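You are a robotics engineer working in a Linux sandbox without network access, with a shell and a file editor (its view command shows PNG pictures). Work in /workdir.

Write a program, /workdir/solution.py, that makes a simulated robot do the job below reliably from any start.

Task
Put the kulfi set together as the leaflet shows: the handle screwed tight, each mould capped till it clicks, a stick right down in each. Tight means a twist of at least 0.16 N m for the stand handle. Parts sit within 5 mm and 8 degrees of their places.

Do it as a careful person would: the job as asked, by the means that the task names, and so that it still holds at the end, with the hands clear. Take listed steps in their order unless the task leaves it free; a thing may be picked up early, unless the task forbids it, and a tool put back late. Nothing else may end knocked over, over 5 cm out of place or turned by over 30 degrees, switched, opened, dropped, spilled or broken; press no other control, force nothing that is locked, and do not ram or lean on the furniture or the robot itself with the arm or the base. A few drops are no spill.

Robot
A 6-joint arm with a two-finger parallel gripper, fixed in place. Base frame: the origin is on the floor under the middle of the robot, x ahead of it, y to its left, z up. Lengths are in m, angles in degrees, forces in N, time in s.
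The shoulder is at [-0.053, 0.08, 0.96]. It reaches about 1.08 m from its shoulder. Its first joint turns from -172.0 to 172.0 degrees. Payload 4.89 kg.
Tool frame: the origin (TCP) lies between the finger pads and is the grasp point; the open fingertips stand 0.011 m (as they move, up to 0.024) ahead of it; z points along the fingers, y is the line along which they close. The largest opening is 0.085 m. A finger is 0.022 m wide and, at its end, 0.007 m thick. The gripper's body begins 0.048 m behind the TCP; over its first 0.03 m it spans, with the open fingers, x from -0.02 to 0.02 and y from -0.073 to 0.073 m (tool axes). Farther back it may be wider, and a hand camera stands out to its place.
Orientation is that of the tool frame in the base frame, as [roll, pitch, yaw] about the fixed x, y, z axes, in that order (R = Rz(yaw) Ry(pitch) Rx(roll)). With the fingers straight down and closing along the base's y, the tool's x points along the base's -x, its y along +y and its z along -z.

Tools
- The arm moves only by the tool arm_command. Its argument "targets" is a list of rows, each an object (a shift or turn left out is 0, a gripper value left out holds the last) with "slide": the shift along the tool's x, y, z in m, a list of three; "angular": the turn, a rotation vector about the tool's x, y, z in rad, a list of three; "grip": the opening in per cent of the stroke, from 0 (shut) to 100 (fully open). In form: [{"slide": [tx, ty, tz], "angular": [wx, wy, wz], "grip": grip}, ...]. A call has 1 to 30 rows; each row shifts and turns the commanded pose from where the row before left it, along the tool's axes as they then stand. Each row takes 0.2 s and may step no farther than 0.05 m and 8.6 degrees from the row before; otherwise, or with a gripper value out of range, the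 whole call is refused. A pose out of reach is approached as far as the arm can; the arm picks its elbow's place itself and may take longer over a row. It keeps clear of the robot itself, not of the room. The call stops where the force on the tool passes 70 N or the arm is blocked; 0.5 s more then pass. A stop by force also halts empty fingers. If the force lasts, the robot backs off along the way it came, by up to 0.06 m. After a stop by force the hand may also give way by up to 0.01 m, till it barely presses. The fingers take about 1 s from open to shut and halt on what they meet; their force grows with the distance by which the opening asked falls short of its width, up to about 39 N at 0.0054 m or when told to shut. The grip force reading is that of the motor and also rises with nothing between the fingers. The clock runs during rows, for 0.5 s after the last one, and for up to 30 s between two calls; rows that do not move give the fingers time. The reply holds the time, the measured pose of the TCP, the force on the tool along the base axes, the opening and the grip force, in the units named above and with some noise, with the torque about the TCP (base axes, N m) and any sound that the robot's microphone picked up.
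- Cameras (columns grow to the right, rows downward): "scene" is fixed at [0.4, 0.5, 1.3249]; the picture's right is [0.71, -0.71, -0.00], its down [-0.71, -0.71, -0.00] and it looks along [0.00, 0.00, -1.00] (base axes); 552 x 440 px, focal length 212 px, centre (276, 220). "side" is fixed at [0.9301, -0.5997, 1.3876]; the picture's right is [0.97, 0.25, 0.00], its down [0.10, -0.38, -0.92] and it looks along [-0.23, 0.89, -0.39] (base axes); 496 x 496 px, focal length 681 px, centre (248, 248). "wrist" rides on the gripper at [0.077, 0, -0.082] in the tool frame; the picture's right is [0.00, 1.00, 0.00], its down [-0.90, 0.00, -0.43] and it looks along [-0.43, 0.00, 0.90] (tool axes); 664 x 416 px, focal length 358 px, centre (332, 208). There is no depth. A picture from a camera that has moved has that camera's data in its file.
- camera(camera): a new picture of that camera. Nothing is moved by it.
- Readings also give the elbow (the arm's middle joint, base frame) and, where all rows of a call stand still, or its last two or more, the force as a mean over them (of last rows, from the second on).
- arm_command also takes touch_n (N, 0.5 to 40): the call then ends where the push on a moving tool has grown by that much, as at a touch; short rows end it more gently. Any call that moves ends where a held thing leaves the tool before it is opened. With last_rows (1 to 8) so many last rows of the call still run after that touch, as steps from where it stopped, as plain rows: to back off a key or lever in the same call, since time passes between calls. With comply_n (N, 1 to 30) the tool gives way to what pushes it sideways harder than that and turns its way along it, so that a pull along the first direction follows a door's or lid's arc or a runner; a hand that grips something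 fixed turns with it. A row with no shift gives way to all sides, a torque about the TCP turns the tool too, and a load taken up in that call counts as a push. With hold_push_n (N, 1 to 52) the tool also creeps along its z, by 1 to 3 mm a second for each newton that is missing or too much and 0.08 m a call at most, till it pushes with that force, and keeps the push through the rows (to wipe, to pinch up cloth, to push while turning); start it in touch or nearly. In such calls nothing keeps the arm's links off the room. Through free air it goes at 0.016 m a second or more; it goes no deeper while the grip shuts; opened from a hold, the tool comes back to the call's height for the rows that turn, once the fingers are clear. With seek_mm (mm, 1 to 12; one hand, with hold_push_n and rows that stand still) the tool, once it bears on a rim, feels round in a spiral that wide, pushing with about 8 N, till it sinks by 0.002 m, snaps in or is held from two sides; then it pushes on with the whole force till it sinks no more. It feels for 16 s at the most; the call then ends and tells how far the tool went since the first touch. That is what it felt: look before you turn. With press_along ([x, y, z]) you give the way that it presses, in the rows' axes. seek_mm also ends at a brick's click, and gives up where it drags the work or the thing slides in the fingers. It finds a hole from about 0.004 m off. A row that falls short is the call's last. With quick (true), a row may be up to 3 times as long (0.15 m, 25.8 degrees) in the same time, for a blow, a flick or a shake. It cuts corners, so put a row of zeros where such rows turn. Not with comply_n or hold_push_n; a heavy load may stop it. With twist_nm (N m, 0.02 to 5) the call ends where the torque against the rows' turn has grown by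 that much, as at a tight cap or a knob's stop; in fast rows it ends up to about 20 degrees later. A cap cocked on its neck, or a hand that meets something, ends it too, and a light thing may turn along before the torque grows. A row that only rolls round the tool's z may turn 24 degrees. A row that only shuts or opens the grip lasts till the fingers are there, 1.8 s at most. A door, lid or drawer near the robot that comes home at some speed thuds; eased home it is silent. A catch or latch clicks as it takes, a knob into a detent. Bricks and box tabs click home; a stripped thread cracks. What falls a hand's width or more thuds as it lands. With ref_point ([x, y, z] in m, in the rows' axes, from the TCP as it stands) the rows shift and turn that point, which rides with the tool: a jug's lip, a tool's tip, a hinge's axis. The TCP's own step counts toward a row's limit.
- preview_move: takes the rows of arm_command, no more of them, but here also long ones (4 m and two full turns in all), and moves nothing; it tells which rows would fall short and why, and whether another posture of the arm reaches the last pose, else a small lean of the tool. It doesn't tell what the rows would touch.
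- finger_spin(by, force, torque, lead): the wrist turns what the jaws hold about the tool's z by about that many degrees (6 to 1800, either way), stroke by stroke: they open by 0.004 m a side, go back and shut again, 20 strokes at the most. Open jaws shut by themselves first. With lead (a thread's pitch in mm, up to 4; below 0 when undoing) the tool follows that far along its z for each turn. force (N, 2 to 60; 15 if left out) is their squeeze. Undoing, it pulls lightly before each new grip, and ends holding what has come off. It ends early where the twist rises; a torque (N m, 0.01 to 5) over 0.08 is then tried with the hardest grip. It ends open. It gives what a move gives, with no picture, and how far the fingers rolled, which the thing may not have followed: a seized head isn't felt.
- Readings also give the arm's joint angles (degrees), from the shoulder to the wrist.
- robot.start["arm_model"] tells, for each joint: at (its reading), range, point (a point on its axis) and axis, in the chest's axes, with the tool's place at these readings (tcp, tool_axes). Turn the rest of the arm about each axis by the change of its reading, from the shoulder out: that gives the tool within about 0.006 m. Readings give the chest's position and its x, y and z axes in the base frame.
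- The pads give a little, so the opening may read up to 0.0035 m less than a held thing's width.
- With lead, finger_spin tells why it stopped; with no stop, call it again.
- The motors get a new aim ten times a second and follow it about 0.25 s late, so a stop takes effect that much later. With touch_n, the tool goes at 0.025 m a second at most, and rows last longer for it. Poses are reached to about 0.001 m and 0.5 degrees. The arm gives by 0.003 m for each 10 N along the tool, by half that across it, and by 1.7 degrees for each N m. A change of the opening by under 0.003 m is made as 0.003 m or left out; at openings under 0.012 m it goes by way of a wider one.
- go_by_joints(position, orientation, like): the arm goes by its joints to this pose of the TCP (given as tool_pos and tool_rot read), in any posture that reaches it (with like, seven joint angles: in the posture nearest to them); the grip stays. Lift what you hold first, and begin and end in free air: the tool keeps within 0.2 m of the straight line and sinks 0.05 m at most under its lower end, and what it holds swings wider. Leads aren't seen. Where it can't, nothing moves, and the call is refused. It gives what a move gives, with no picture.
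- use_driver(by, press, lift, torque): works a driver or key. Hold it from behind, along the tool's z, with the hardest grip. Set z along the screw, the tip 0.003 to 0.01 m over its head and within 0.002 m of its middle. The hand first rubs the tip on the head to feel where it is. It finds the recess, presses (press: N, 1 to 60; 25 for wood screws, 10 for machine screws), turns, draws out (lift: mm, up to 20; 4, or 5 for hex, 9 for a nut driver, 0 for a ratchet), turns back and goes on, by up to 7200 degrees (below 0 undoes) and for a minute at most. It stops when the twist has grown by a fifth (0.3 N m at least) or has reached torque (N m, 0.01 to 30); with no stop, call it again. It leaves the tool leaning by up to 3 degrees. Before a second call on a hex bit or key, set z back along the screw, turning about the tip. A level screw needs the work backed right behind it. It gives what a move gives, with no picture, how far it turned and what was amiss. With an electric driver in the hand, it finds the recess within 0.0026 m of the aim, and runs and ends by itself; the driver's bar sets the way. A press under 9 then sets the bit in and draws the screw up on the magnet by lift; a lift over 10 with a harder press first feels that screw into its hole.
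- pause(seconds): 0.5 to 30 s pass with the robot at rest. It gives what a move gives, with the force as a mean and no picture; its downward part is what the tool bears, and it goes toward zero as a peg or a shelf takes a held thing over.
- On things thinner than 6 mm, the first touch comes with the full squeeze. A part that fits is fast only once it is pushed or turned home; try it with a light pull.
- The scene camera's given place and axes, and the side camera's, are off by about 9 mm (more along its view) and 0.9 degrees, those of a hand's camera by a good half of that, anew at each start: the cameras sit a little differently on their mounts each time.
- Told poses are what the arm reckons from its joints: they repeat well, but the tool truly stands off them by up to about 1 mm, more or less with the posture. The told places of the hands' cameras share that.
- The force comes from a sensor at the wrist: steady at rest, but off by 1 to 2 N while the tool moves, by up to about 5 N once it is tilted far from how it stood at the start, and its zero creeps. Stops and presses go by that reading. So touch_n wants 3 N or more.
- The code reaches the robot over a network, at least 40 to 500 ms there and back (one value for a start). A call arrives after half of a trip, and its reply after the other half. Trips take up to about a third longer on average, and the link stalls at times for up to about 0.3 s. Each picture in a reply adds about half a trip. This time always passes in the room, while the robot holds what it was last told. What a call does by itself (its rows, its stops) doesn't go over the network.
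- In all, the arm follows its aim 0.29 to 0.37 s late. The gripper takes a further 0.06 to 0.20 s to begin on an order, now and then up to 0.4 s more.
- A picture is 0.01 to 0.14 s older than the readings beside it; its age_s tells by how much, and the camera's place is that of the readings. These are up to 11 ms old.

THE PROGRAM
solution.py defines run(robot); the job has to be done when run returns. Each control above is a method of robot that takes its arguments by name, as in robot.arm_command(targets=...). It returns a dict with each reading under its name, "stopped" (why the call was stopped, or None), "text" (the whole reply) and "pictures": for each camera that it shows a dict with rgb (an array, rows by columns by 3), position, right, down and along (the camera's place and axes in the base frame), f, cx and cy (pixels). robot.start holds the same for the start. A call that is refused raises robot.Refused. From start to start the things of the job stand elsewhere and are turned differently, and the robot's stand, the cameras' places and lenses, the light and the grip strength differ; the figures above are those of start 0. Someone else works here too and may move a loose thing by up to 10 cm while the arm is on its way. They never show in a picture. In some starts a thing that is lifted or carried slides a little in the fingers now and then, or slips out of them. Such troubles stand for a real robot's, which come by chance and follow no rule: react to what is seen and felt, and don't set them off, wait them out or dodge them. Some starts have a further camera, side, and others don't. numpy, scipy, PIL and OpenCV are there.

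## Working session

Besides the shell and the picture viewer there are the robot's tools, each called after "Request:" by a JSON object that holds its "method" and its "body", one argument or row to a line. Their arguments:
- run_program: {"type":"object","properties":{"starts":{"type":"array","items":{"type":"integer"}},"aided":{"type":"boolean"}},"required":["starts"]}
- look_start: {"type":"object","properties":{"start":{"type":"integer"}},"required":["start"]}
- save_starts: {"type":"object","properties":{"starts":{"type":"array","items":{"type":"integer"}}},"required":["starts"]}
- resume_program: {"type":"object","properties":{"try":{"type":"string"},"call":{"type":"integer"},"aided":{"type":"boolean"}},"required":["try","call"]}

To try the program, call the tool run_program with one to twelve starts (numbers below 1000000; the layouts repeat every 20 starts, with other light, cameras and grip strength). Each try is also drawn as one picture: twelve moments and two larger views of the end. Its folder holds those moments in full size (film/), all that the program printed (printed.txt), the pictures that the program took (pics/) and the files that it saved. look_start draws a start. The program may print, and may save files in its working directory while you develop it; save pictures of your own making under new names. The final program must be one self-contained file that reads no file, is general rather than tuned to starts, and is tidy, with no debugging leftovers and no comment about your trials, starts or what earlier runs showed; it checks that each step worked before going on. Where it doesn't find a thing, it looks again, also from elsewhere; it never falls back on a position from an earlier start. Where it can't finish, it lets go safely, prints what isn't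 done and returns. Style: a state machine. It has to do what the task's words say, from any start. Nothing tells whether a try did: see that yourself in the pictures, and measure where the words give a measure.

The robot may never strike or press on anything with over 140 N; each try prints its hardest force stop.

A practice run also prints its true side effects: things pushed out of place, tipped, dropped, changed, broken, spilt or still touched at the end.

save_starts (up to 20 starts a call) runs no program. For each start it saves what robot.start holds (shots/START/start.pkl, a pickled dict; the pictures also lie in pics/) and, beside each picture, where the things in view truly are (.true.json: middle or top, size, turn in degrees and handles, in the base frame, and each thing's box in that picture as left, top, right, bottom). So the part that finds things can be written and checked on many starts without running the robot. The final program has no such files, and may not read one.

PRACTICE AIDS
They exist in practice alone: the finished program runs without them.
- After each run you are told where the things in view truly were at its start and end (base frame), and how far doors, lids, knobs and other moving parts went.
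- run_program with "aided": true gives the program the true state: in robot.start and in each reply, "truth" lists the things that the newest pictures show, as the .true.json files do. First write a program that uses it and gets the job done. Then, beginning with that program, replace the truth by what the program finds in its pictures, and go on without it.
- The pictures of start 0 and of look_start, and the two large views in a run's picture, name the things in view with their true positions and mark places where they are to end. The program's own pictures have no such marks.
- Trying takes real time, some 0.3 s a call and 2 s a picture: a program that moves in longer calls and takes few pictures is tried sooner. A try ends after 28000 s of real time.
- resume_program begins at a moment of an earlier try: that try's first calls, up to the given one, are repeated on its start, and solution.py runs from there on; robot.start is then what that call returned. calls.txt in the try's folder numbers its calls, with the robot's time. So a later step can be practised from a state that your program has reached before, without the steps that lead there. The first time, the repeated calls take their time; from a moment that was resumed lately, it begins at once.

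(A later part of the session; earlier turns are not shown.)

```bash
cd /workdir/dev; cat src/a_head.py src/b_arm.py src/b_shapes.py
```

```text
"""Puts the kulfi set together: plate, handle, moulds, caps, sticks."""
import functools
import itertools
from dataclasses import dataclass

import cv2
import numpy as np
from scipy import ndimage
from scipy.optimize import least_squares
from scipy.spatial.transform import Rotation

MM = 0.001
UP = np.array([0.0, 0.0, 1.0])


class Setback(Exception):
    """A step did not go as planned; the scene has to be looked at again."""


# ---------------------------------------------------------------- geometry

def norm(v):
    return np.linalg.norm(v, axis=-1)


def unit(v):
    v = np.asarray(v, float)
    return v / np.maximum(norm(v), 1e-12)[..., None]


def dot(a, b):
    return np.sum(a * b, axis=-1)


def angle(a, b):
    """Angle between directions, in degrees."""
    return np.degrees(np.arccos(np.clip(dot(unit(a), unit(b)), -1, 1)))


def heading(degrees):
    """Level unit vector(s) at the given bearing."""
    a = np.radians(degrees)
    return np.stack([np.cos(a), np.sin(a), np.zeros_like(a)], axis=-1)


def bearing(v):
    return np.degrees(np.arctan2(v[..., 1], v[..., 0]))


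def ramp(value, low, high):
    """0 at low, rising evenly to 1 at high."""
    return np.clip((value - low) / (high - low), 0, 1)


def wrap(degrees, period=360.0):
    return (degrees + period / 2) % period - period / 2


def turn(axis, degrees):
    """Rotation matrix (or matrices) about an axis."""
    return Rotation.from_rotvec(unit(axis) * np.radians(degrees)[..., None]).as_matrix()


def frame(z, x_hint):
    """Rotation matrix (or matrices) with the given z, and x as near the hint as it can be."""
    z, x_hint = np.broadcast_arrays(unit(z), np.asarray(x_hint, float))
    x = unit(x_hint - z * dot(x_hint, z)[..., None])
    return np.stack([x, np.cross(z, x), z], axis=-1)


def pose(rotation, position):
    """Homogeneous matrix (or matrices)."""
    rotation, position = np.asarray(rotation), np.asarray(position)
    out = np.zeros(np.broadcast_shapes(rotation.shape[:-2], position.shape[:-1]) + (4, 4))
    out[..., :3, :3], out[..., :3, 3], out[..., 3, 3] = rotation, position, 1
    return out


def shifted(poses, shift):
    return pose(poses[..., :3, :3], poses[..., :3, 3] + shift)


def carry(poses, points):
    """Points given in the frame of each pose, in the outer frame."""
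    origins = poses[:3, 3] if poses.ndim == 2 else poses[..., None, :3, 3]
    return points @ np.swapaxes(poses[..., :3, :3], -1, -2) + origins


def turn_between(a, b):
    """Rotation vector from pose a to pose b, in a's axes."""
    return Rotation.from_matrix(a[:3, :3].T @ b[:3, :3]).as_rotvec()


inverse = np.linalg.inv


# ---------------------------------------------------------------- the arm

class Kinematics:
    """Closed-form joints of the arm, elbow up, with lengths from the robot's own model."""

    def __init__(self, start):
        model = start["arm_model"]
        points = np.array(model["point"]) + start["chest position"]
        axes = np.array(model["axis"])
        tcp = np.array(model["tcp"]) + start["chest position"]
        self.base = points[0]
        self.offset = dot(points[5] - self.base, axes[1])
        self.upper = norm(np.cross(points[3] - points[1], axes[1]))
        self.fore = norm(np.cross(points[4] - points[3], axes[1]))
        self.wrist = abs(dot(points[6] - points[5], axes[5]))
        self.hand = dot(tcp - points[5], axes[6])
        self.limits = np.array(model["range"])[[0, 1, 3, 4, 5, 6]]

    def outward(self, position):
        return unit((position - self.base) * [1, 1, 0])

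    def radius(self, position):
        return norm((position - self.base)[..., :2])

    def _plane(self, position, z):
        """The wrist's centre, the first joint, and the axes of the joints around the wrist."""
        centre = position - self.hand * z
        first = bearing(centre - self.base) - np.degrees(
            np.arcsin(np.clip(self.offset / self.radius(centre), -1, 1)))
        side = heading(first + 90)
        return centre, first, side, unit(np.cross(side, z))

    def tool_pose(self, position, z, roll):
        """The pose with the fingers along z and the last joint at the given reading."""
        back = self._plane(position, z)[3]
        a = np.radians(roll)[..., None]
        return pose(frame(z, back * np.cos(a) + np.cross(z, back) * np.sin(a)), position)

    def roll(self, poses):
        x, z = poses[..., :3, 0], poses[..., :3, 2]
        back = self._plane(poses[..., :3, 3], z)[3]
        return np.degrees(np.arctan2(dot(np.cross(back, x), z), dot(back, x)))

    def solve(self, poses):
        """Spare reach in m (below zero where a pose can't be taken) and points along the links."""
        z = poses[..., :3, 2]
        centre, first, side, back = self._plane(poses[..., :3, 3], z)
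        outer = centre + self.wrist * back
        inner = outer - self.offset * side
        ahead = heading(first)
        span = norm(inner - self.base)
        lean = np.arctan2(dot(inner - self.base, ahead), (inner - self.base)[..., 2])
        bend = np.arccos(np.clip((span ** 2 - self.upper ** 2 - self.fore ** 2)
                                 / (2 * self.upper * self.fore), -1, 1))
        second = lean - np.arctan2(self.fore * np.sin(bend), self.upper + self.fore * np.cos(bend))
        tip = np.arctan2(-back[..., 2], -dot(back, ahead))
        joints = np.stack([first, np.degrees(second), np.degrees(bend),
                           np.degrees(second + bend + tip), angle(side, z), self.roll(poses)], -1)
        inside = np.all((joints > self.limits[:, 0] + 2) & (joints < self.limits[:, 1] - 2), -1)
        inside &= (abs(joints[..., 4] - 90) < 62) & (joints[..., 2] < 145)
        elbow = self.base + self.upper * (ahead * np.sin(second)[..., None]
                                          + UP * np.cos(second)[..., None])
        links = np.stack([centre, outer, inner, 0.75 * inner + 0.25 * elbow], -2)
        return np.where(inside, self.upper + self.fore - span, -1.0), links

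    def between(self, a, b, bulge=0.0):
        """Poses from a to b that swing round the base and keep the last joint within its range."""
        start, end = a[:3, 3], b[:3, 3]
        rolls = self.roll(np.stack([a, b]))
        swing = wrap(bearing(end - self.base) - bearing(start - self.base))
        count = max((norm(end - start) + 2 * abs(bulge)) / 0.008, angle(a[:3, 2], b[:3, 2]) / 2,
                    abs(rolls[1] - rolls[0]) / 4)
        t = np.linspace(0, 1, int(count) + 2)[:, None]
        back, forth = turn(UP, np.array(-swing)), turn(UP, swing * t[:, 0])

        def blend(p, q):
            return np.einsum("nij,nj->ni", forth, (1 - t) * p + t * (back @ q))

        places = self.base + blend(start - self.base, end - self.base)
        return self.tool_pose(places + bulge * np.sin(np.pi * t) * self.outward(places),
                              unit(blend(a[:3, 2], b[:3, 2])),
                              rolls[0] + t[:, 0] * (rolls[1] - rolls[0]))


def straight(a, b, spacing=0.004):
    """Poses on the straight line from a to b."""
    rotation = turn_between(a, b)
    count = max(norm(b[:3, 3] - a[:3, 3]) / spacing, np.degrees(norm(rotation)) / 2)
    t = np.linspace(0, 1, int(count) + 2)[:, None]
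    return pose(a[:3, :3] @ Rotation.from_rotvec(t * rotation).as_matrix(),
                (1 - t) * a[:3, 3] + t * b[:3, 3])


class Arm:
    """Turns poses into rows, and keeps track of the commanded pose that rows start from."""

    STROKE = 0.085
    GIVE = 0.0004       # m for each N along the tool

    def __init__(self, robot):
        self.robot = robot
        self.grip = 100.0
        self.heard = ""
        self.note(robot.start)
        self.aim = self.pose

    def note(self, reply):
        self.reply = reply
        self.pose = pose(Rotation.from_euler("xyz", reply["tool_rot"], degrees=True).as_matrix(),
                         reply["tool_pos"])
        self.gap = reply["finger_gap"]
        self.force = np.array(reply.get("mean force", reply["wrist_force"]))
        self.heard += str(reply.get("heard", ""))
        self.stopped = reply["stopped"]

    def holds(self, width):
        """Whether the fingers are shut on something of about this width."""
        return self.reply["grasp_force"] > 8 and -0.005 < self.gap - width < 0.003

    def follow(self, path, step=0.04, **options):
        """Goes along the poses of a path; tells whether it got to their end without a stop."""
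        lengths = [max(norm(b[:3, 3] - a[:3, 3]) / step,
                       np.degrees(norm(turn_between(a, b))) / min(8.0, step * 400))
                   for a, b in zip(path, path[1:])]
        progress = np.concatenate([[0], np.cumsum(lengths)])
        count = max(1, int(np.ceil(progress[-1])))
        places = np.interp(np.linspace(0, progress[-1], count + 1)[1:], progress, range(len(path)))
        poses = []
        for place in places:
            i = min(int(place), len(path) - 2)
            a, b, t = path[i], path[i + 1], place - i
            poses.append(pose(a[:3, :3] @ Rotation.from_rotvec(t * turn_between(a, b)).as_matrix(),
                              (1 - t) * a[:3, 3] + t * b[:3, 3]))
        poses.append(poses[-1])
        for first in range(0, len(poses), 30):
            rows = []
            for target in poses[first:first + 30]:
                slide = (inverse(self.aim) @ target)[:3, 3]
                rows.append({"slide": slide.tolist(), "grip": self.grip,
                             "angular": turn_between(self.aim, target).tolist()})
                self.aim = target
            self.note(self.robot.arm_command(targets=rows, **options))
            if self.stopped:
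                self.aim = self.pose
                return False
        return True

    def move(self, target, step=0.04, **options):
        return self.follow(np.stack([self.aim, target]), step, **options)

    def settle(self):
        """With nothing pushing on the tool, its measured pose corrects the reckoned aim."""
        off = norm(self.pose[:3, 3] - self.aim[:3, 3])
        share = 0.4 if off < 0.002 else 1.0
        self.aim = pose(self.aim[:3, :3] @ Rotation.from_rotvec(
            share * turn_between(self.aim, self.pose)).as_matrix(),
            (1 - share) * self.aim[:3, 3] + share * self.pose[:3, 3])

    def set_gap(self, gap):
        self.grip = float(np.clip(100 * gap / self.STROKE, 0, 100))
        self.note(self.robot.arm_command(targets=[{"grip": self.grip}]))
# ---------------------------------------------------------------- shapes

def circle(height, radius, centre=(0, 0, 0)):
    """Points and tangents round a level circle."""
    around = np.linspace(0, 360, int(np.clip(radius * 3.5, 16, 120)), endpoint=False)
    return MM * (np.add(centre, [0, 0, height]) + radius * heading(around)), heading(around + 90)


def segment(a, b, count=5):
    a, b = np.asarray(a, float), np.asarray(b, float)
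    t = (np.arange(count)[:, None] + 0.5) / count
    return MM * (a + t * (b - a)), np.tile(unit(b - a), (count, 1))


def hexagon(height, across, down=None):
    """Edges of a hexagon whose flats face x, and of the prism that reaches down from it."""
    corners = across / np.sqrt(3) * heading(np.arange(30, 390, 60)) + UP * height
    edges = [segment(a, b) for a, b in zip(corners, np.roll(corners, 1, 0))]
    return edges + [segment(a, a - UP * down) for a in corners if down]


class Kind:
    """A part's shape, round about its z with the origin in its foot, and the edges that it shows.

    The profile lists (height, radius) in mm. Curves and flanks are listed by the cue that shows
    them; a flank is the silhouette between two heights.
    """

    def __init__(self, name, profile, curves, flanks=None, bores=(), period=None):
        self.name, self.period = name, period
        self.heights, self.radii = MM * np.array(profile, float).T
        self.length, self.width = self.heights[-1], 2 * self.radii.max()
        self.curves = {cue: [np.concatenate(c) for c in zip(*some)] for cue, some in curves.items()}
        self.flanks = flanks or {}
        self.bores = [(MM * np.asarray(centre), MM * radius) for centre, radius in bores]
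        self.middle = UP * self.length / 2
        self.slices = np.unique(np.round(np.r_[self.heights[:-1] + 0.0006, self.heights[1:] - 0.0006], 3))

    def radius(self, height):
        return np.interp(height, self.heights, self.radii, left=0, right=0)

    def contains(self, points, inset=0.0004):
        height = points[..., 2]
        inside = ((norm(points[..., :2]) < self.radius(height) - inset)
                  & (height > inset) & (height < self.length - inset))
        for centre, radius in self.bores:
            inside &= norm(points[..., :2] - centre[:2]) > radius + inset
        return inside

    def hides(self, points, eye):
        """Which of the points the part hides from an eye, all in its own frame."""
        rays = unit(eye - points)
        nearest = -dot(points[:, :2], rays[:, :2]) / (dot(rays[:, :2], rays[:, :2]) + 1e-9)
        steps = [np.full(len(points), step) for step in (0.001, 0.002, 0.004, 0.008, 0.016)] + [nearest]
        steps += [(height - points[:, 2]) / np.where(rays[:, 2], rays[:, 2], 1e-9)
                  for height in self.slices]
        steps = np.clip(steps, 0.001, norm(eye - points))[..., None]
        return self.contains(points + steps * rays).any(0)

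    def edges(self, eye):
        """For each cue, the points and tangents of the edges seen from a place in this frame."""
        found = {cue: [curve] for cue, curve in self.curves.items()}
        for cue, flanks in self.flanks.items():
            for low, high in flanks:
                r0, r1 = self.radius(MM * np.array([low + 0.01, high - 0.01])) / MM
                graze = (r0 + (r1 - r0) * (eye[2] / MM - low) / (high - low)) * MM / norm(eye[:2])
                for side in (-1, 1) if abs(graze) < 0.9 else ():
                    out = heading(bearing(eye) + side * np.degrees(np.arccos(graze)))
                    found.setdefault(cue, []).append(segment(
                        r0 * out + low * UP, r1 * out + high * UP, int((high - low) / 2.5) + 1))
        for cue, some in found.items():
            points, tangents = (np.concatenate(c) for c in zip(*some))
            seen = ~self.hides(points, eye)
            yield cue, points[seen], tangents[seen]

    @functools.lru_cache(None)
    def skin(self, spacing):
        """Points all over the surface."""
        outline = np.column_stack([np.r_[0, self.radii, 0], np.r_[0, self.heights, self.length]])
        along = np.r_[0, np.cumsum(norm(np.diff(outline, axis=0)))]
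        stations = np.union1d(np.arange(0, along[-1], spacing), along)
        return np.concatenate([
            r * heading(np.linspace(0, 360, int(2 * np.pi * r / spacing) + 1, endpoint=False)) + z * UP
            for r, z in zip(*(np.interp(stations, along, c) for c in outline.T))])


MAT = 0.008       # thickness of the mats that parts may lie on
HOLES = 66 * heading(np.arange(0, 360, 60))

STAND = Kind(
    "stand", [(0, 90), (6.3, 89.3), (6.8, 16.8), (10, 14), (42, 14), (42.01, 8.2), (57, 8.2),
              (59, 6.8), (59.01, 4), (72, 4), (73, 3)],
    {"any": [circle(6.3, 89.3), circle(6.8, 16.8), circle(42, 14), circle(73, 3),
             *hexagon(57, 16.4, 15), *hexagon(42, 16.4), *hexagon(59, 13.6)]},
    {"any": [(12, 42)]}, period=60)
PLATE = Kind(
    "plate", [(0, 91), (4, 91), (4.01, 16), (18, 16)],
    {"orange": [circle(z, r, centre) for z in (0.5, 4)
                for r, centre in [(91, (0, 0, 0))] + [(18.3, hole) for hole in HOLES]],
     "any": [circle(18, 16), *hexagon(18, 17.2)]},
    bores=[(hole, 18.3) for hole in HOLES], period=60)
HANDLE = Kind(
    "handle", [(0, 10.8), (16, 10.8), (21.6, 4.8), (66, 4.8), (72.6, 6.4), (77.3, 13.8), (96, 13.8),
               (100, 9)],
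    {"any": [circle(0, 10.8), circle(16, 10.8), circle(21.6, 4.8), circle(72.6, 6.4),
             circle(77.3, 13.6), circle(96, 13.6), circle(100, 9)]},
    {"any": [(0, 16), (22, 66), (72.6, 77.3), (77.3, 96)]})
MOULD = Kind(
    "mould", [(0, 11.6), (1, 12.8), (75, 21)],
    {"rim": [circle(75, 20.2)], "any": [circle(0, 11.6), circle(75, 21), circle(75, 19.5)]},
    {"any": [(1, 75)]})
CAP = Kind(
    "cap", [(0, 24.5), (11, 24.5), (11.01, 8), (22, 8)],
    {"green": [circle(0, 24.5)], "any": [circle(10.8, 24.5), circle(22, 8), circle(22, 6)]},
    {"green": [(0, 11)]})
STICK = Kind(
    "stick", [(0, 2.7), (0.8, 3.5), (124.2, 3.5), (125, 2.7)],
    {"any": [circle(0, 2.9), circle(125, 2.9)]}, {"any": [(1, 124)]})


CAMERA = np.array([0.077, 0, -0.082])           # in tool axes
SIGHT = unit([-0.33, 0, 0.944])                 # from the camera, between the fingers and ahead of them


def fingertip(gap):
    """How far the fingertips stand ahead of the TCP at an opening."""
    return np.interp(gap, [0.016, 0.045, 0.060, 0.085], [0.0244, 0.0218, 0.019, 0.011])


def hand_slabs(gap):
    """The gripper as convex slabs in tool axes: an outline in y and z, and a range of x, in mm."""
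    g, tip = gap / MM / 2, fingertip(gap) / MM
    knee = (np.interp(g, [0, 20, 42.5], [64, 69, 70]), np.interp(g, [0, 42.5], [-65, -90]))
    finger = [([(g, tip), (g + 8, tip), (g + 15, tip - 6), (g + 16, tip - 37), (g, tip - 37)], -11, 11),
              ([(g + 16, tip - 33), (g + 32, tip - 46), (knee[0], knee[1] + 4), (knee[0], knee[1] - 7),
                (38, -95), (g + 2, tip - 37)], -14, 14),
              ([(g + 2, tip - 38), (g + 14, tip - 38), (g + 14, tip - 50), (10, -78)], -20, 20)]
    finger += [([(-y, z) for y, z in outline], x0, x1) for outline, x0, x1 in finger]
    body = [(42, -90, -48, -20, 20), (18, -125, -82, -58, -35), (18, -120, -76, 58, 98),
            (40, -200, -90, -22, 22), (22, -200, -90, -40, 60)]
    return finger + [([(-y, z0), (y, z0), (y, z1), (-y, z1)], x0, x1) for y, z0, z1, x0, x1 in body]
```

```bash
cd /workdir/dev; cat src/c_view.py src/d_fit.py src/e_find.py
```

```text
# ---------------------------------------------------------------- pictures

def sample(image, pixels):
    """The image's values at any array of pixel places; zero outside of it."""
    flat = np.asarray(pixels, np.float32).reshape(-1, 2)
    count = len(flat)
    flat = np.resize(flat, (count // 1024 + 1, 1024, 2))
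    values = cv2.remap(image, flat, None, cv2.INTER_LINEAR)
    return values.reshape(-1, *image.shape[2:])[:count].reshape(pixels.shape[:-1] + image.shape[2:])


def tint(colour, name):
    """How much each pixel of a white-balanced picture has the named colour, from 0 to 1."""
    hue, saturation, value = cv2.split(cv2.cvtColor(colour, cv2.COLOR_RGB2HSV))
    if name == "black":
        return ramp(value, 0.65, 0.45) * ramp(saturation, 0.3, 0.18)
    if name == "steel":
        return ramp(saturation, 0.25, 0.12)
    middle, spread, least, most = {"green": (115, 30, 0.3, 1), "orange": (24, 6, 0.56, 1),
                                   "bamboo": (41, 3.5, 0.28, 0.56)}[name]
    return (ramp(abs(hue - middle), 1.7 * spread, spread) * ramp(saturation, least - 0.08, least)
            * ramp(saturation, most + 0.08, most) * ramp(value, 0.15, 0.3))


def grain(colour, cue):
    """Edge strength at each pixel, as a vector at twice the angle of the edge's normal."""
    if cue == "rim":
        light = cv2.GaussianBlur(np.sqrt(colour.min(2)), (0, 0), 0.9)
        xx, yy, xy = (cv2.Sobel(light, -1, *order, scale=0.25) for order in ((2, 0), (0, 2), (1, 1)))
        return np.dstack([yy - xx, -2 * xy]) * (2.5 * (xx + yy < 0))[..., None]
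    red, green, blue = cv2.split(colour)
    if cue == "green":
        layers = [2 * np.maximum(green - np.maximum(red, blue), 0)]
    elif cue == "orange":
        layers = [np.maximum(red - blue, 0)]
    else:
        layers = [np.sqrt(red + green + blue) * 0.8, red - green, (red + green) / 2 - blue]
    field = 0
    for layer in layers:
        layer = cv2.GaussianBlur(layer, (0, 0), 0.6)
        x, y = cv2.Sobel(layer, -1, 1, 0, scale=0.125), cv2.Sobel(layer, -1, 0, 1, scale=0.125)
        field = field + np.dstack([x * x - y * y, 2 * x * y])
    return field / np.sqrt(cv2.magnitude(*cv2.split(field)) + 1e-9)[..., None]


def soften(strength):
    """Edge strength brought into -1 to 1, so that a faint edge counts nearly as much as a bold one."""
    return strength / (abs(strength) + 0.025)


def doubled(direction):
    x, y = direction[..., 0], direction[..., 1]
    return np.stack([x * x - y * y, 2 * x * y], -1).astype(np.float32)


class View:
    """A picture of the wrist camera with the place it was taken from."""

    def __init__(self, picture, tool, gap):
        self.rgb = np.ascontiguousarray(picture["rgb"][..., :3], np.uint8)
        self.grey = cv2.cvtColor(self.rgb, cv2.COLOR_RGB2GRAY)
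        self.focal = picture["f"]
        self.centre = np.array([picture["cx"], picture["cy"]]) - 0.5
        axes = np.column_stack([picture["right"], picture["down"], picture["along"]])
        self.told = pose(Rotation.from_matrix(axes).as_matrix(), picture["position"])
        self.tool, self.gap = tool, gap
        self.mount(np.eye(4))

    def mount(self, correction):
        self.pose = self.told @ correction
        self.eye = self.pose[:3, 3]

    def develop(self, white):
        """Balances the colours and masks the fingers, once the camera is calibrated."""
        self.colour = (self.rgb / white).astype(np.float32)
        self.layers = {}
        clear = np.zeros_like(self.grey)
        clear[2:-2, 2:-2] = 1
        for outline, *sides in hand_slabs(self.gap)[:7]:
            corners = MM * np.array([(x, y, z) for y, z in outline for x in sides])
            pixels = np.int32(self.project(carry(self.tool, corners)))
            cv2.fillConvexPoly(clear, cv2.convexHull(pixels), 0)
        self.clear = cv2.erode(clear, np.ones((7, 7))).astype(np.float32)

    def layer(self, make, name):
        if (make, name) not in self.layers:
            self.layers[make, name] = make(self.colour, name)
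        return self.layers[make, name]

    def project(self, points):
        local = (points - self.eye) @ self.pose[:3, :3]
        return self.centre + self.focal * local[..., :2] / np.maximum(local[..., 2:], 0.005)

    def sees(self, points):
        return sample(self.clear, self.project(points)) > 0.99

    def on_level(self, pixels, height):
        flat = (pixels - self.centre) / self.focal
        rays = np.concatenate([flat, np.ones_like(flat[..., :1])], -1) @ self.pose[:3, :3].T
        return self.eye + rays * ((height - self.eye[2]) / np.minimum(rays[..., 2:], -0.05))


def white_of(views):
    """The colour of middling grey in these pictures."""
    pixels = np.concatenate([view.rgb[:250:3, ::3].reshape(-1, 3) for view in views]).astype(float)
    pixels = pixels[(pixels.min(1) > 40) & (pixels.max(1) < 245)]
    white = pixels.mean(0)
    for _ in range(4):
        balanced = pixels / white
        white = pixels[np.ptp(balanced, axis=1) < 0.12 * balanced.mean(1)].mean(0)
    return white


def calibrate(views, height):
    """The wrist camera's true seat on its mount and the table's height, from the cloth's pattern."""
    sift, matcher = cv2.SIFT_create(900), cv2.BFMatcher()
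    features = []
    for view in views:
        view.mount(np.eye(4))
        keys, descriptors = sift.detectAndCompute(view.grey, None)
        features.append((np.array([key.pt for key in keys]).reshape(-1, 2) - 0.25, descriptors))
    pairs = []
    for (a, (at_a, of_a)), (b, (at_b, of_b)) in itertools.combinations(zip(views, features), 2):
        if norm(a.eye - b.eye) > 0.45 or min(len(at_a), len(at_b)) < 20:
            continue
        found = np.array([(m.queryIdx, m.trainIdx) for m, n in matcher.knnMatch(of_a, of_b, k=2)
                          if m.distance < 0.8 * n.distance], int).reshape(-1, 2)
        p, q = at_a[found[:, 0]], at_b[found[:, 1]]
        near = norm(a.on_level(p, height) - b.on_level(q, height)) < 0.06
        if near.sum() >= 15:
            flat = cv2.findHomography(p[near], q[near], cv2.RANSAC, 1.2)[1].ravel() > 0
            if flat.sum() >= 15:
                pairs.append((a, b, p[near][flat][:120], q[near][flat][:120]))
    if len(pairs) < 4:
        raise Setback("too little of the table was seen to calibrate the camera")

    def correction(x):
        return pose(Rotation.from_rotvec(x[3:6]).as_matrix(), x[:3])

    def misses(x):
        for view in views:
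            view.mount(correction(x))
        return np.concatenate([(b.project(a.on_level(p, x[6])) - q).ravel() for a, b, p, q in pairs])

    best = least_squares(misses, [0, 0, 0, 0, 0, 0, height], loss="soft_l1", f_scale=0.4, x_scale=0.01)
    misses(best.x)
    return correction(best.x), best.x[6]


# ---------------------------------------------------------------- fitting a shape to pictures

class EdgeFit:
    """Moves a part's shape until its edges lie on those in the pictures.

    The spread says how far it may shift (mm) along and turn (degrees) about the given axes.
    """

    STEP = 0.5      # pixels between the samples across an edge

    def __init__(self, kind, views, spread, axes, blockers=(), pivot=None):
        self.kind, self.views, self.axes, self.blockers = kind, views, axes, blockers
        self.pivot = kind.middle if pivot is None else pivot
        self.count = 0      # edge points in view
        self.spread = np.r_[MM * np.array(spread[:3]), np.radians(spread[3:])]
        self.random = np.random.default_rng(0)

    def moved(self, place, x):
        x = x * self.spread
        middle = carry(place, self.pivot)
        rotation = Rotation.from_rotvec(self.axes @ x[3:]).as_matrix()
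        return pose(rotation, middle - rotation @ middle + self.axes @ x[:3]) @ place

    def probe(self, place, scale):
        """For each edge point, its shift in pixels with each motion and the edge strength across it."""
        middle = carry(place, self.pivot)
        lines = []
        for view in self.views:
            for cue, points, tangents in self.kind.edges(carry(inverse(place), view.eye)):
                points, tangents = carry(place, points), tangents @ place[:3, :3].T
                keep = view.sees(points)
                for other in self.blockers:
                    local = inverse(other.pose)
                    keep[keep] = ~other.kind.hides(carry(local, points[keep]), carry(local, view.eye))
                points, pixels = points[keep], view.project(points[keep])
                along = unit(view.project(points + 1e-4 * tangents[keep]) - pixels)
                normals = along[:, ::-1] * [-1, 1]
                motions = [*self.axes.T] + [np.cross(axis, points - middle) for axis in self.axes.T]
                shifts = np.stack([dot(view.project(points + 1e-4 * motion) - pixels, normals)
                                   for motion in motions], -1) * 1e4 * self.spread
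                lines.append((view.layer(grain, cue), view.clear, pixels, normals, shifts))
        shifts = np.concatenate([line[-1] for line in lines] or [np.zeros((0, 6))])
        self.count = len(shifts)
        if self.count < 12:
            return None
        reach = min(70, 4 + 2.2 * scale * np.percentile(norm(shifts), 90))
        across = self.STEP * np.arange(-int(reach / self.STEP), int(reach / self.STEP) + 1)
        strength = []
        for field, clear, pixels, normals, _ in lines:
            spots = pixels[:, None] + across[:, None] * normals[:, None]
            strength.append(dot(sample(field, spots), doubled(normals)[:, None]) * sample(clear, spots))
        return shifts, np.concatenate(strength)

    def search(self, shifts, strength, scale):
        """The best motion, by ever narrower random draws on ever sharper edges."""
        thin = slice(None, None, len(shifts) // 700 + 1)
        shifts, strength = shifts[thin], soften(strength[thin])
        width = strength.shape[1]
        rows = np.arange(len(shifts)) * width
        sway = np.median(norm(shifts))
        best = np.zeros((1, 6))
        for count in (900, 400, 300, 200):
            blur = max(0.6, 0.22 * scale * sway) / self.STEP
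            smooth = (ndimage.gaussian_filter1d(strength, blur, mode="constant")
                      - 0.7 * ndimage.gaussian_filter1d(strength, 3 * blur, mode="constant"))
            draws = np.concatenate([best, best[self.random.integers(len(best), size=count)]
                                    + scale * self.random.normal(size=(count, 6))])
            columns = np.clip(draws @ shifts.T / self.STEP + width / 2, 0, width - 1).astype(int)
            scores = smooth.ravel()[rows + columns].mean(1)
            best = draws[np.argsort(-scores * (1 - 0.01 * dot(draws, draws)))[:8]]
            scale *= 0.45
        return best[0]

    def polish(self, shifts, strength, total):
        """Least squares on the nearest strong edges; gives the motion and the share of edges found."""
        left, centre, right = strength[:, :-2], strength[:, 1:-1], strength[:, 2:]
        weight = soften(centre) * ((centre > left) & (centre >= right) & (centre > 0))
        offset = self.STEP * (np.arange(centre.shape[1]) - centre.shape[1] // 2
                              + (right - left) / np.maximum(2 * (2 * centre - left - right), 1e-9))
        x = np.zeros(6)
        for tolerance in (1.4, 1.1, 0.8, 0.8):
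            pull = weight * np.exp(-0.5 * ((offset - (shifts @ x)[:, None]) / tolerance) ** 2)
            chosen = np.arange(len(pull)), pull.argmax(1)
            trust, aim = pull[chosen], offset[chosen]
            weighted = shifts.T * trust ** 2
            x = np.linalg.solve(weighted @ shifts + 2 * np.eye(6), weighted @ aim - 2 * total)
        return x, trust.mean()

    def run(self, place):
        """The fitted pose and its score, from 0 to 1."""
        total, score = np.zeros(6), 0.0
        for scale, coarse in ((1, True), (0.25, True), (0, False), (0, False)):
            probed = self.probe(place, scale)
            if probed is None:
                return place, 0.0
            if coarse:
                x = self.search(*probed, scale)
            else:
                x, score = self.polish(*probed, total)
            place, total = self.moved(place, x), total + x
        return place, score


# ---------------------------------------------------------------- finding parts on the table

@dataclass(eq=False)
class Rest:
    """A way that a part may rest on a level surface, and how to spot it from above."""
    kind: Kind
    tilt: float         # degrees between its axis and the vertical
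    levels: tuple       # mm over the surface at which its outline shows
    cue: str            # the edges that mark it
    colour: str
    spread: tuple       # how far off a first guess may be: mm along and degrees about x, y, z
    least: float        # the lowest score of a fit at which it counts as found

    @property
    def lying(self):
        return 0 < self.tilt < 180

    def pose(self, place, direction):
        """With its middle over a place on the surface, and its top pointing in a direction."""
        rotation = turn(UP, np.array(direction)) @ turn([0, 1, 0], np.array(self.tilt))
        skin = (self.kind.skin(0.004) - self.kind.middle) @ rotation.T
        return pose(rotation, place - rotation @ self.kind.middle - UP * skin[:, 2].min())


RESTS = [
    Rest(STAND, 0, (6,), "any", "steel", (3, 3, 2, 1, 1, 20), 0.38),
    Rest(PLATE, 0, (14,), None, "orange", (4, 4, 5, 6, 6, 20), 0.4),
    Rest(CAP, 0, (11,), None, "green", (2, 2, 3, 7, 7, 0), 0.45),
    Rest(MOULD, 0, (75,), "rim", None, (2, 2, 3, 1, 1, 0), 0.45),
    Rest(STICK, 0, (60, 90, 120), None, "bamboo", (1.5, 1.5, 2, 1, 1, 0), 0.36),
    Rest(MOULD, 84, (17,), "any", "steel", (3, 2, 2, 0, 3, 5), 0.42),
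    Rest(HANDLE, 88, (12,), "any", "black", (2, 2, 2, 0, 3, 4), 0.3),
    Rest(HANDLE, 0, (97,), None, "black", (2, 2, 3, 1, 1, 0), 0.36),
    Rest(STICK, 90, (4,), None, "bamboo", (3, 2, 3, 0, 3, 4), 0.4),
    Rest(CAP, 180, (20,), None, "green", (2, 2, 3, 4, 4, 0), 0.45),
    Rest(CAP, 146, (20,), None, "green", (3, 3, 3, 10, 5, 10), 0.45),
    Rest(CAP, 90, (24,), None, "green", (3, 3, 3, 0, 5, 10), 0.45),
]


def rest_of(kind, place):
    tilt = angle(place[:3, 2], UP)
    return min((rest for rest in RESTS if rest.kind is kind), key=lambda rest: abs(rest.tilt - tilt))


class Chart:
    """A grid over a part of the table, on which pictures are laid as if taken from straight above."""

    def __init__(self, low, size, cell=0.002):
        self.low, self.size, self.cell = np.array(low[:2]), tuple(int(n) for n in size), cell

    @classmethod
    def around(cls, points, margin):
        low, high = points[:, :2].min(0) - margin, points[:, :2].max(0) + margin
        return cls(low, (high - low) / 0.002)

    def finer(self):
        return Chart(self.low - self.cell / 4, 2 * np.array(self.size), self.cell / 2)

    def blank(self, *depth, dtype=np.float32):
        return np.zeros((*self.size[::-1], *depth), dtype)

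    def place(self, column, row, height):
        return np.array([*(self.low + self.cell * np.array([column, row])), height])

    def cells(self, points):
        return (points[..., :2] - self.low) / self.cell

    def index(self, points):
        """Rows and columns of the cells under the points."""
        cells = np.clip(self.cells(points) + 0.5, 0, np.array(self.size) - 1).astype(np.int32)
        return cells[..., 1], cells[..., 0]

    def window(self, view, height):
        """The part of this chart that a view shows, and its place in this chart's arrays."""
        rows, columns = view.grey.shape
        rows, columns = self.index(view.on_level(np.array([[0, 0], [columns, 0], [0, rows], [columns, rows]]), height))
        part = Chart(self.place(columns.min(), rows.min(), 0), (np.ptp(columns) + 1, np.ptp(rows) + 1))
        return part, np.s_[rows.min():rows.max() + 1, columns.min():columns.max() + 1]

    def lay(self, view, image, height):
        """An image of a view, as it would lie on the level at this height."""
        grid = np.column_stack([[self.cell, 0, 0], [0, self.cell, 0], [*self.low, height] - view.eye])
        lens = np.array([[view.focal, 0, view.centre[0]], [0, view.focal, view.centre[1]], [0, 0, 1]])
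        return cv2.warpPerspective(image, lens @ view.pose[:3, :3].T @ grid, self.size,
                                   flags=cv2.INTER_LINEAR | cv2.WARP_INVERSE_MAP)


class Finder:
    """Lists the places where parts may be, from several pictures at once."""

    def __init__(self, views, chart, table):
        self.views, self.chart, self.table = views, chart, table

    def fused(self, rest, surface):
        """Edge grain and colour at a rest's levels, as the mean over the pictures of each cell."""
        count, edges, tinted = self.chart.blank() + 0.6, self.chart.blank(2), self.chart.blank()
        for view, level in itertools.product(self.views, rest.levels):
            height = surface + MM * level
            part, where = self.chart.window(view, height)
            clear = cv2.erode(part.lay(view, view.clear, height), np.ones((3, 3)))
            count[where] += clear
            if rest.colour:
                tinted[where] += clear * part.lay(view, view.layer(tint, rest.colour), height)
            if rest.cue:
                field = grain(part.finer().lay(view, view.colour, height), rest.cue)
                field /= (cv2.magnitude(*cv2.split(field)) + 0.025)[..., None]
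                edges[where] += clear[..., None] * cv2.resize(field, part.size, interpolation=cv2.INTER_AREA)
        return cv2.GaussianBlur(edges / count[..., None], (0, 0), 0.6), tinted / count

    def stencils(self, rest, direction):
        """What the grain and the colour look like round a part that rests this way."""
        kind, place = rest.kind, rest.pose(np.zeros(3), direction)
        half = int(max(kind.width, kind.length * rest.lying) * 0.6 / self.chart.cell) + 5
        patch = Chart([-half * self.chart.cell] * 2, [2 * half + 1] * 2)
        edges, body = patch.blank(2), patch.blank()
        for cue, points, tangents in kind.edges(carry(inverse(place), np.array([0.001, 0, 5]))):
            points, tangents = carry(place, points), tangents @ place[:3, :3].T
            near = (abs(points[:, 2] - MM * rest.levels[0]) < 0.015) & (cue == rest.cue)
            np.add.at(edges, patch.index(points[near]), -doubled(tangents[near]))
        skin = kind.skin(0.001)
        if kind is MOULD and rest.lying:    # polished steel shows streaks along its length
            lengthwise = unit(0.1 * unit(skin * [1, 1, 0]) + UP) @ place[:3, :3].T
            np.add.at(edges, patch.index(carry(place, skin)), -0.012 * doubled(lengthwise))
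        if kind is HANDLE:                  # only its knob is black
            skin = skin[skin[:, 2] > 0.074]
        body[patch.index(carry(place, skin))] = 1
        rim = cv2.dilate(body, np.ones((7, 7))) - cv2.dilate(body, np.ones((3, 3)))
        return edges / max(norm(edges).sum(), 1e-9), body / body.sum() - 0.5 * rim / rim.sum()

    def candidates(self, rest, count):
        """The likeliest poses, best first."""
        best, choice = self.chart.blank(), self.chart.blank(2)
        for surface in (self.table, self.table + MAT):
            edges, tinted = self.fused(rest, surface)
            for direction in range(0, 360, 8 if rest.lying else 360):
                lines, body = self.stencils(rest, direction)
                score = 0.25 * cv2.filter2D(tinted, -1, body)
                for k in range(2 if rest.cue else 0):
                    score += cv2.filter2D(edges[..., k], -1, lines[..., k])
                choice[score > best] = surface, direction
                best = np.maximum(best, score)
        apart = int(max(0.6 * rest.kind.width, 0.015) / self.chart.cell)
        for _ in range(count):
            row, column = np.unravel_index(best.argmax(), best.shape)
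            if best[row, column] < 0.05:
                return
            surface, direction = choice[row, column]
            yield rest.pose(self.chart.place(column, row, surface), direction)
            cv2.circle(best, (int(column), int(row)), apart, 0, -1)
```

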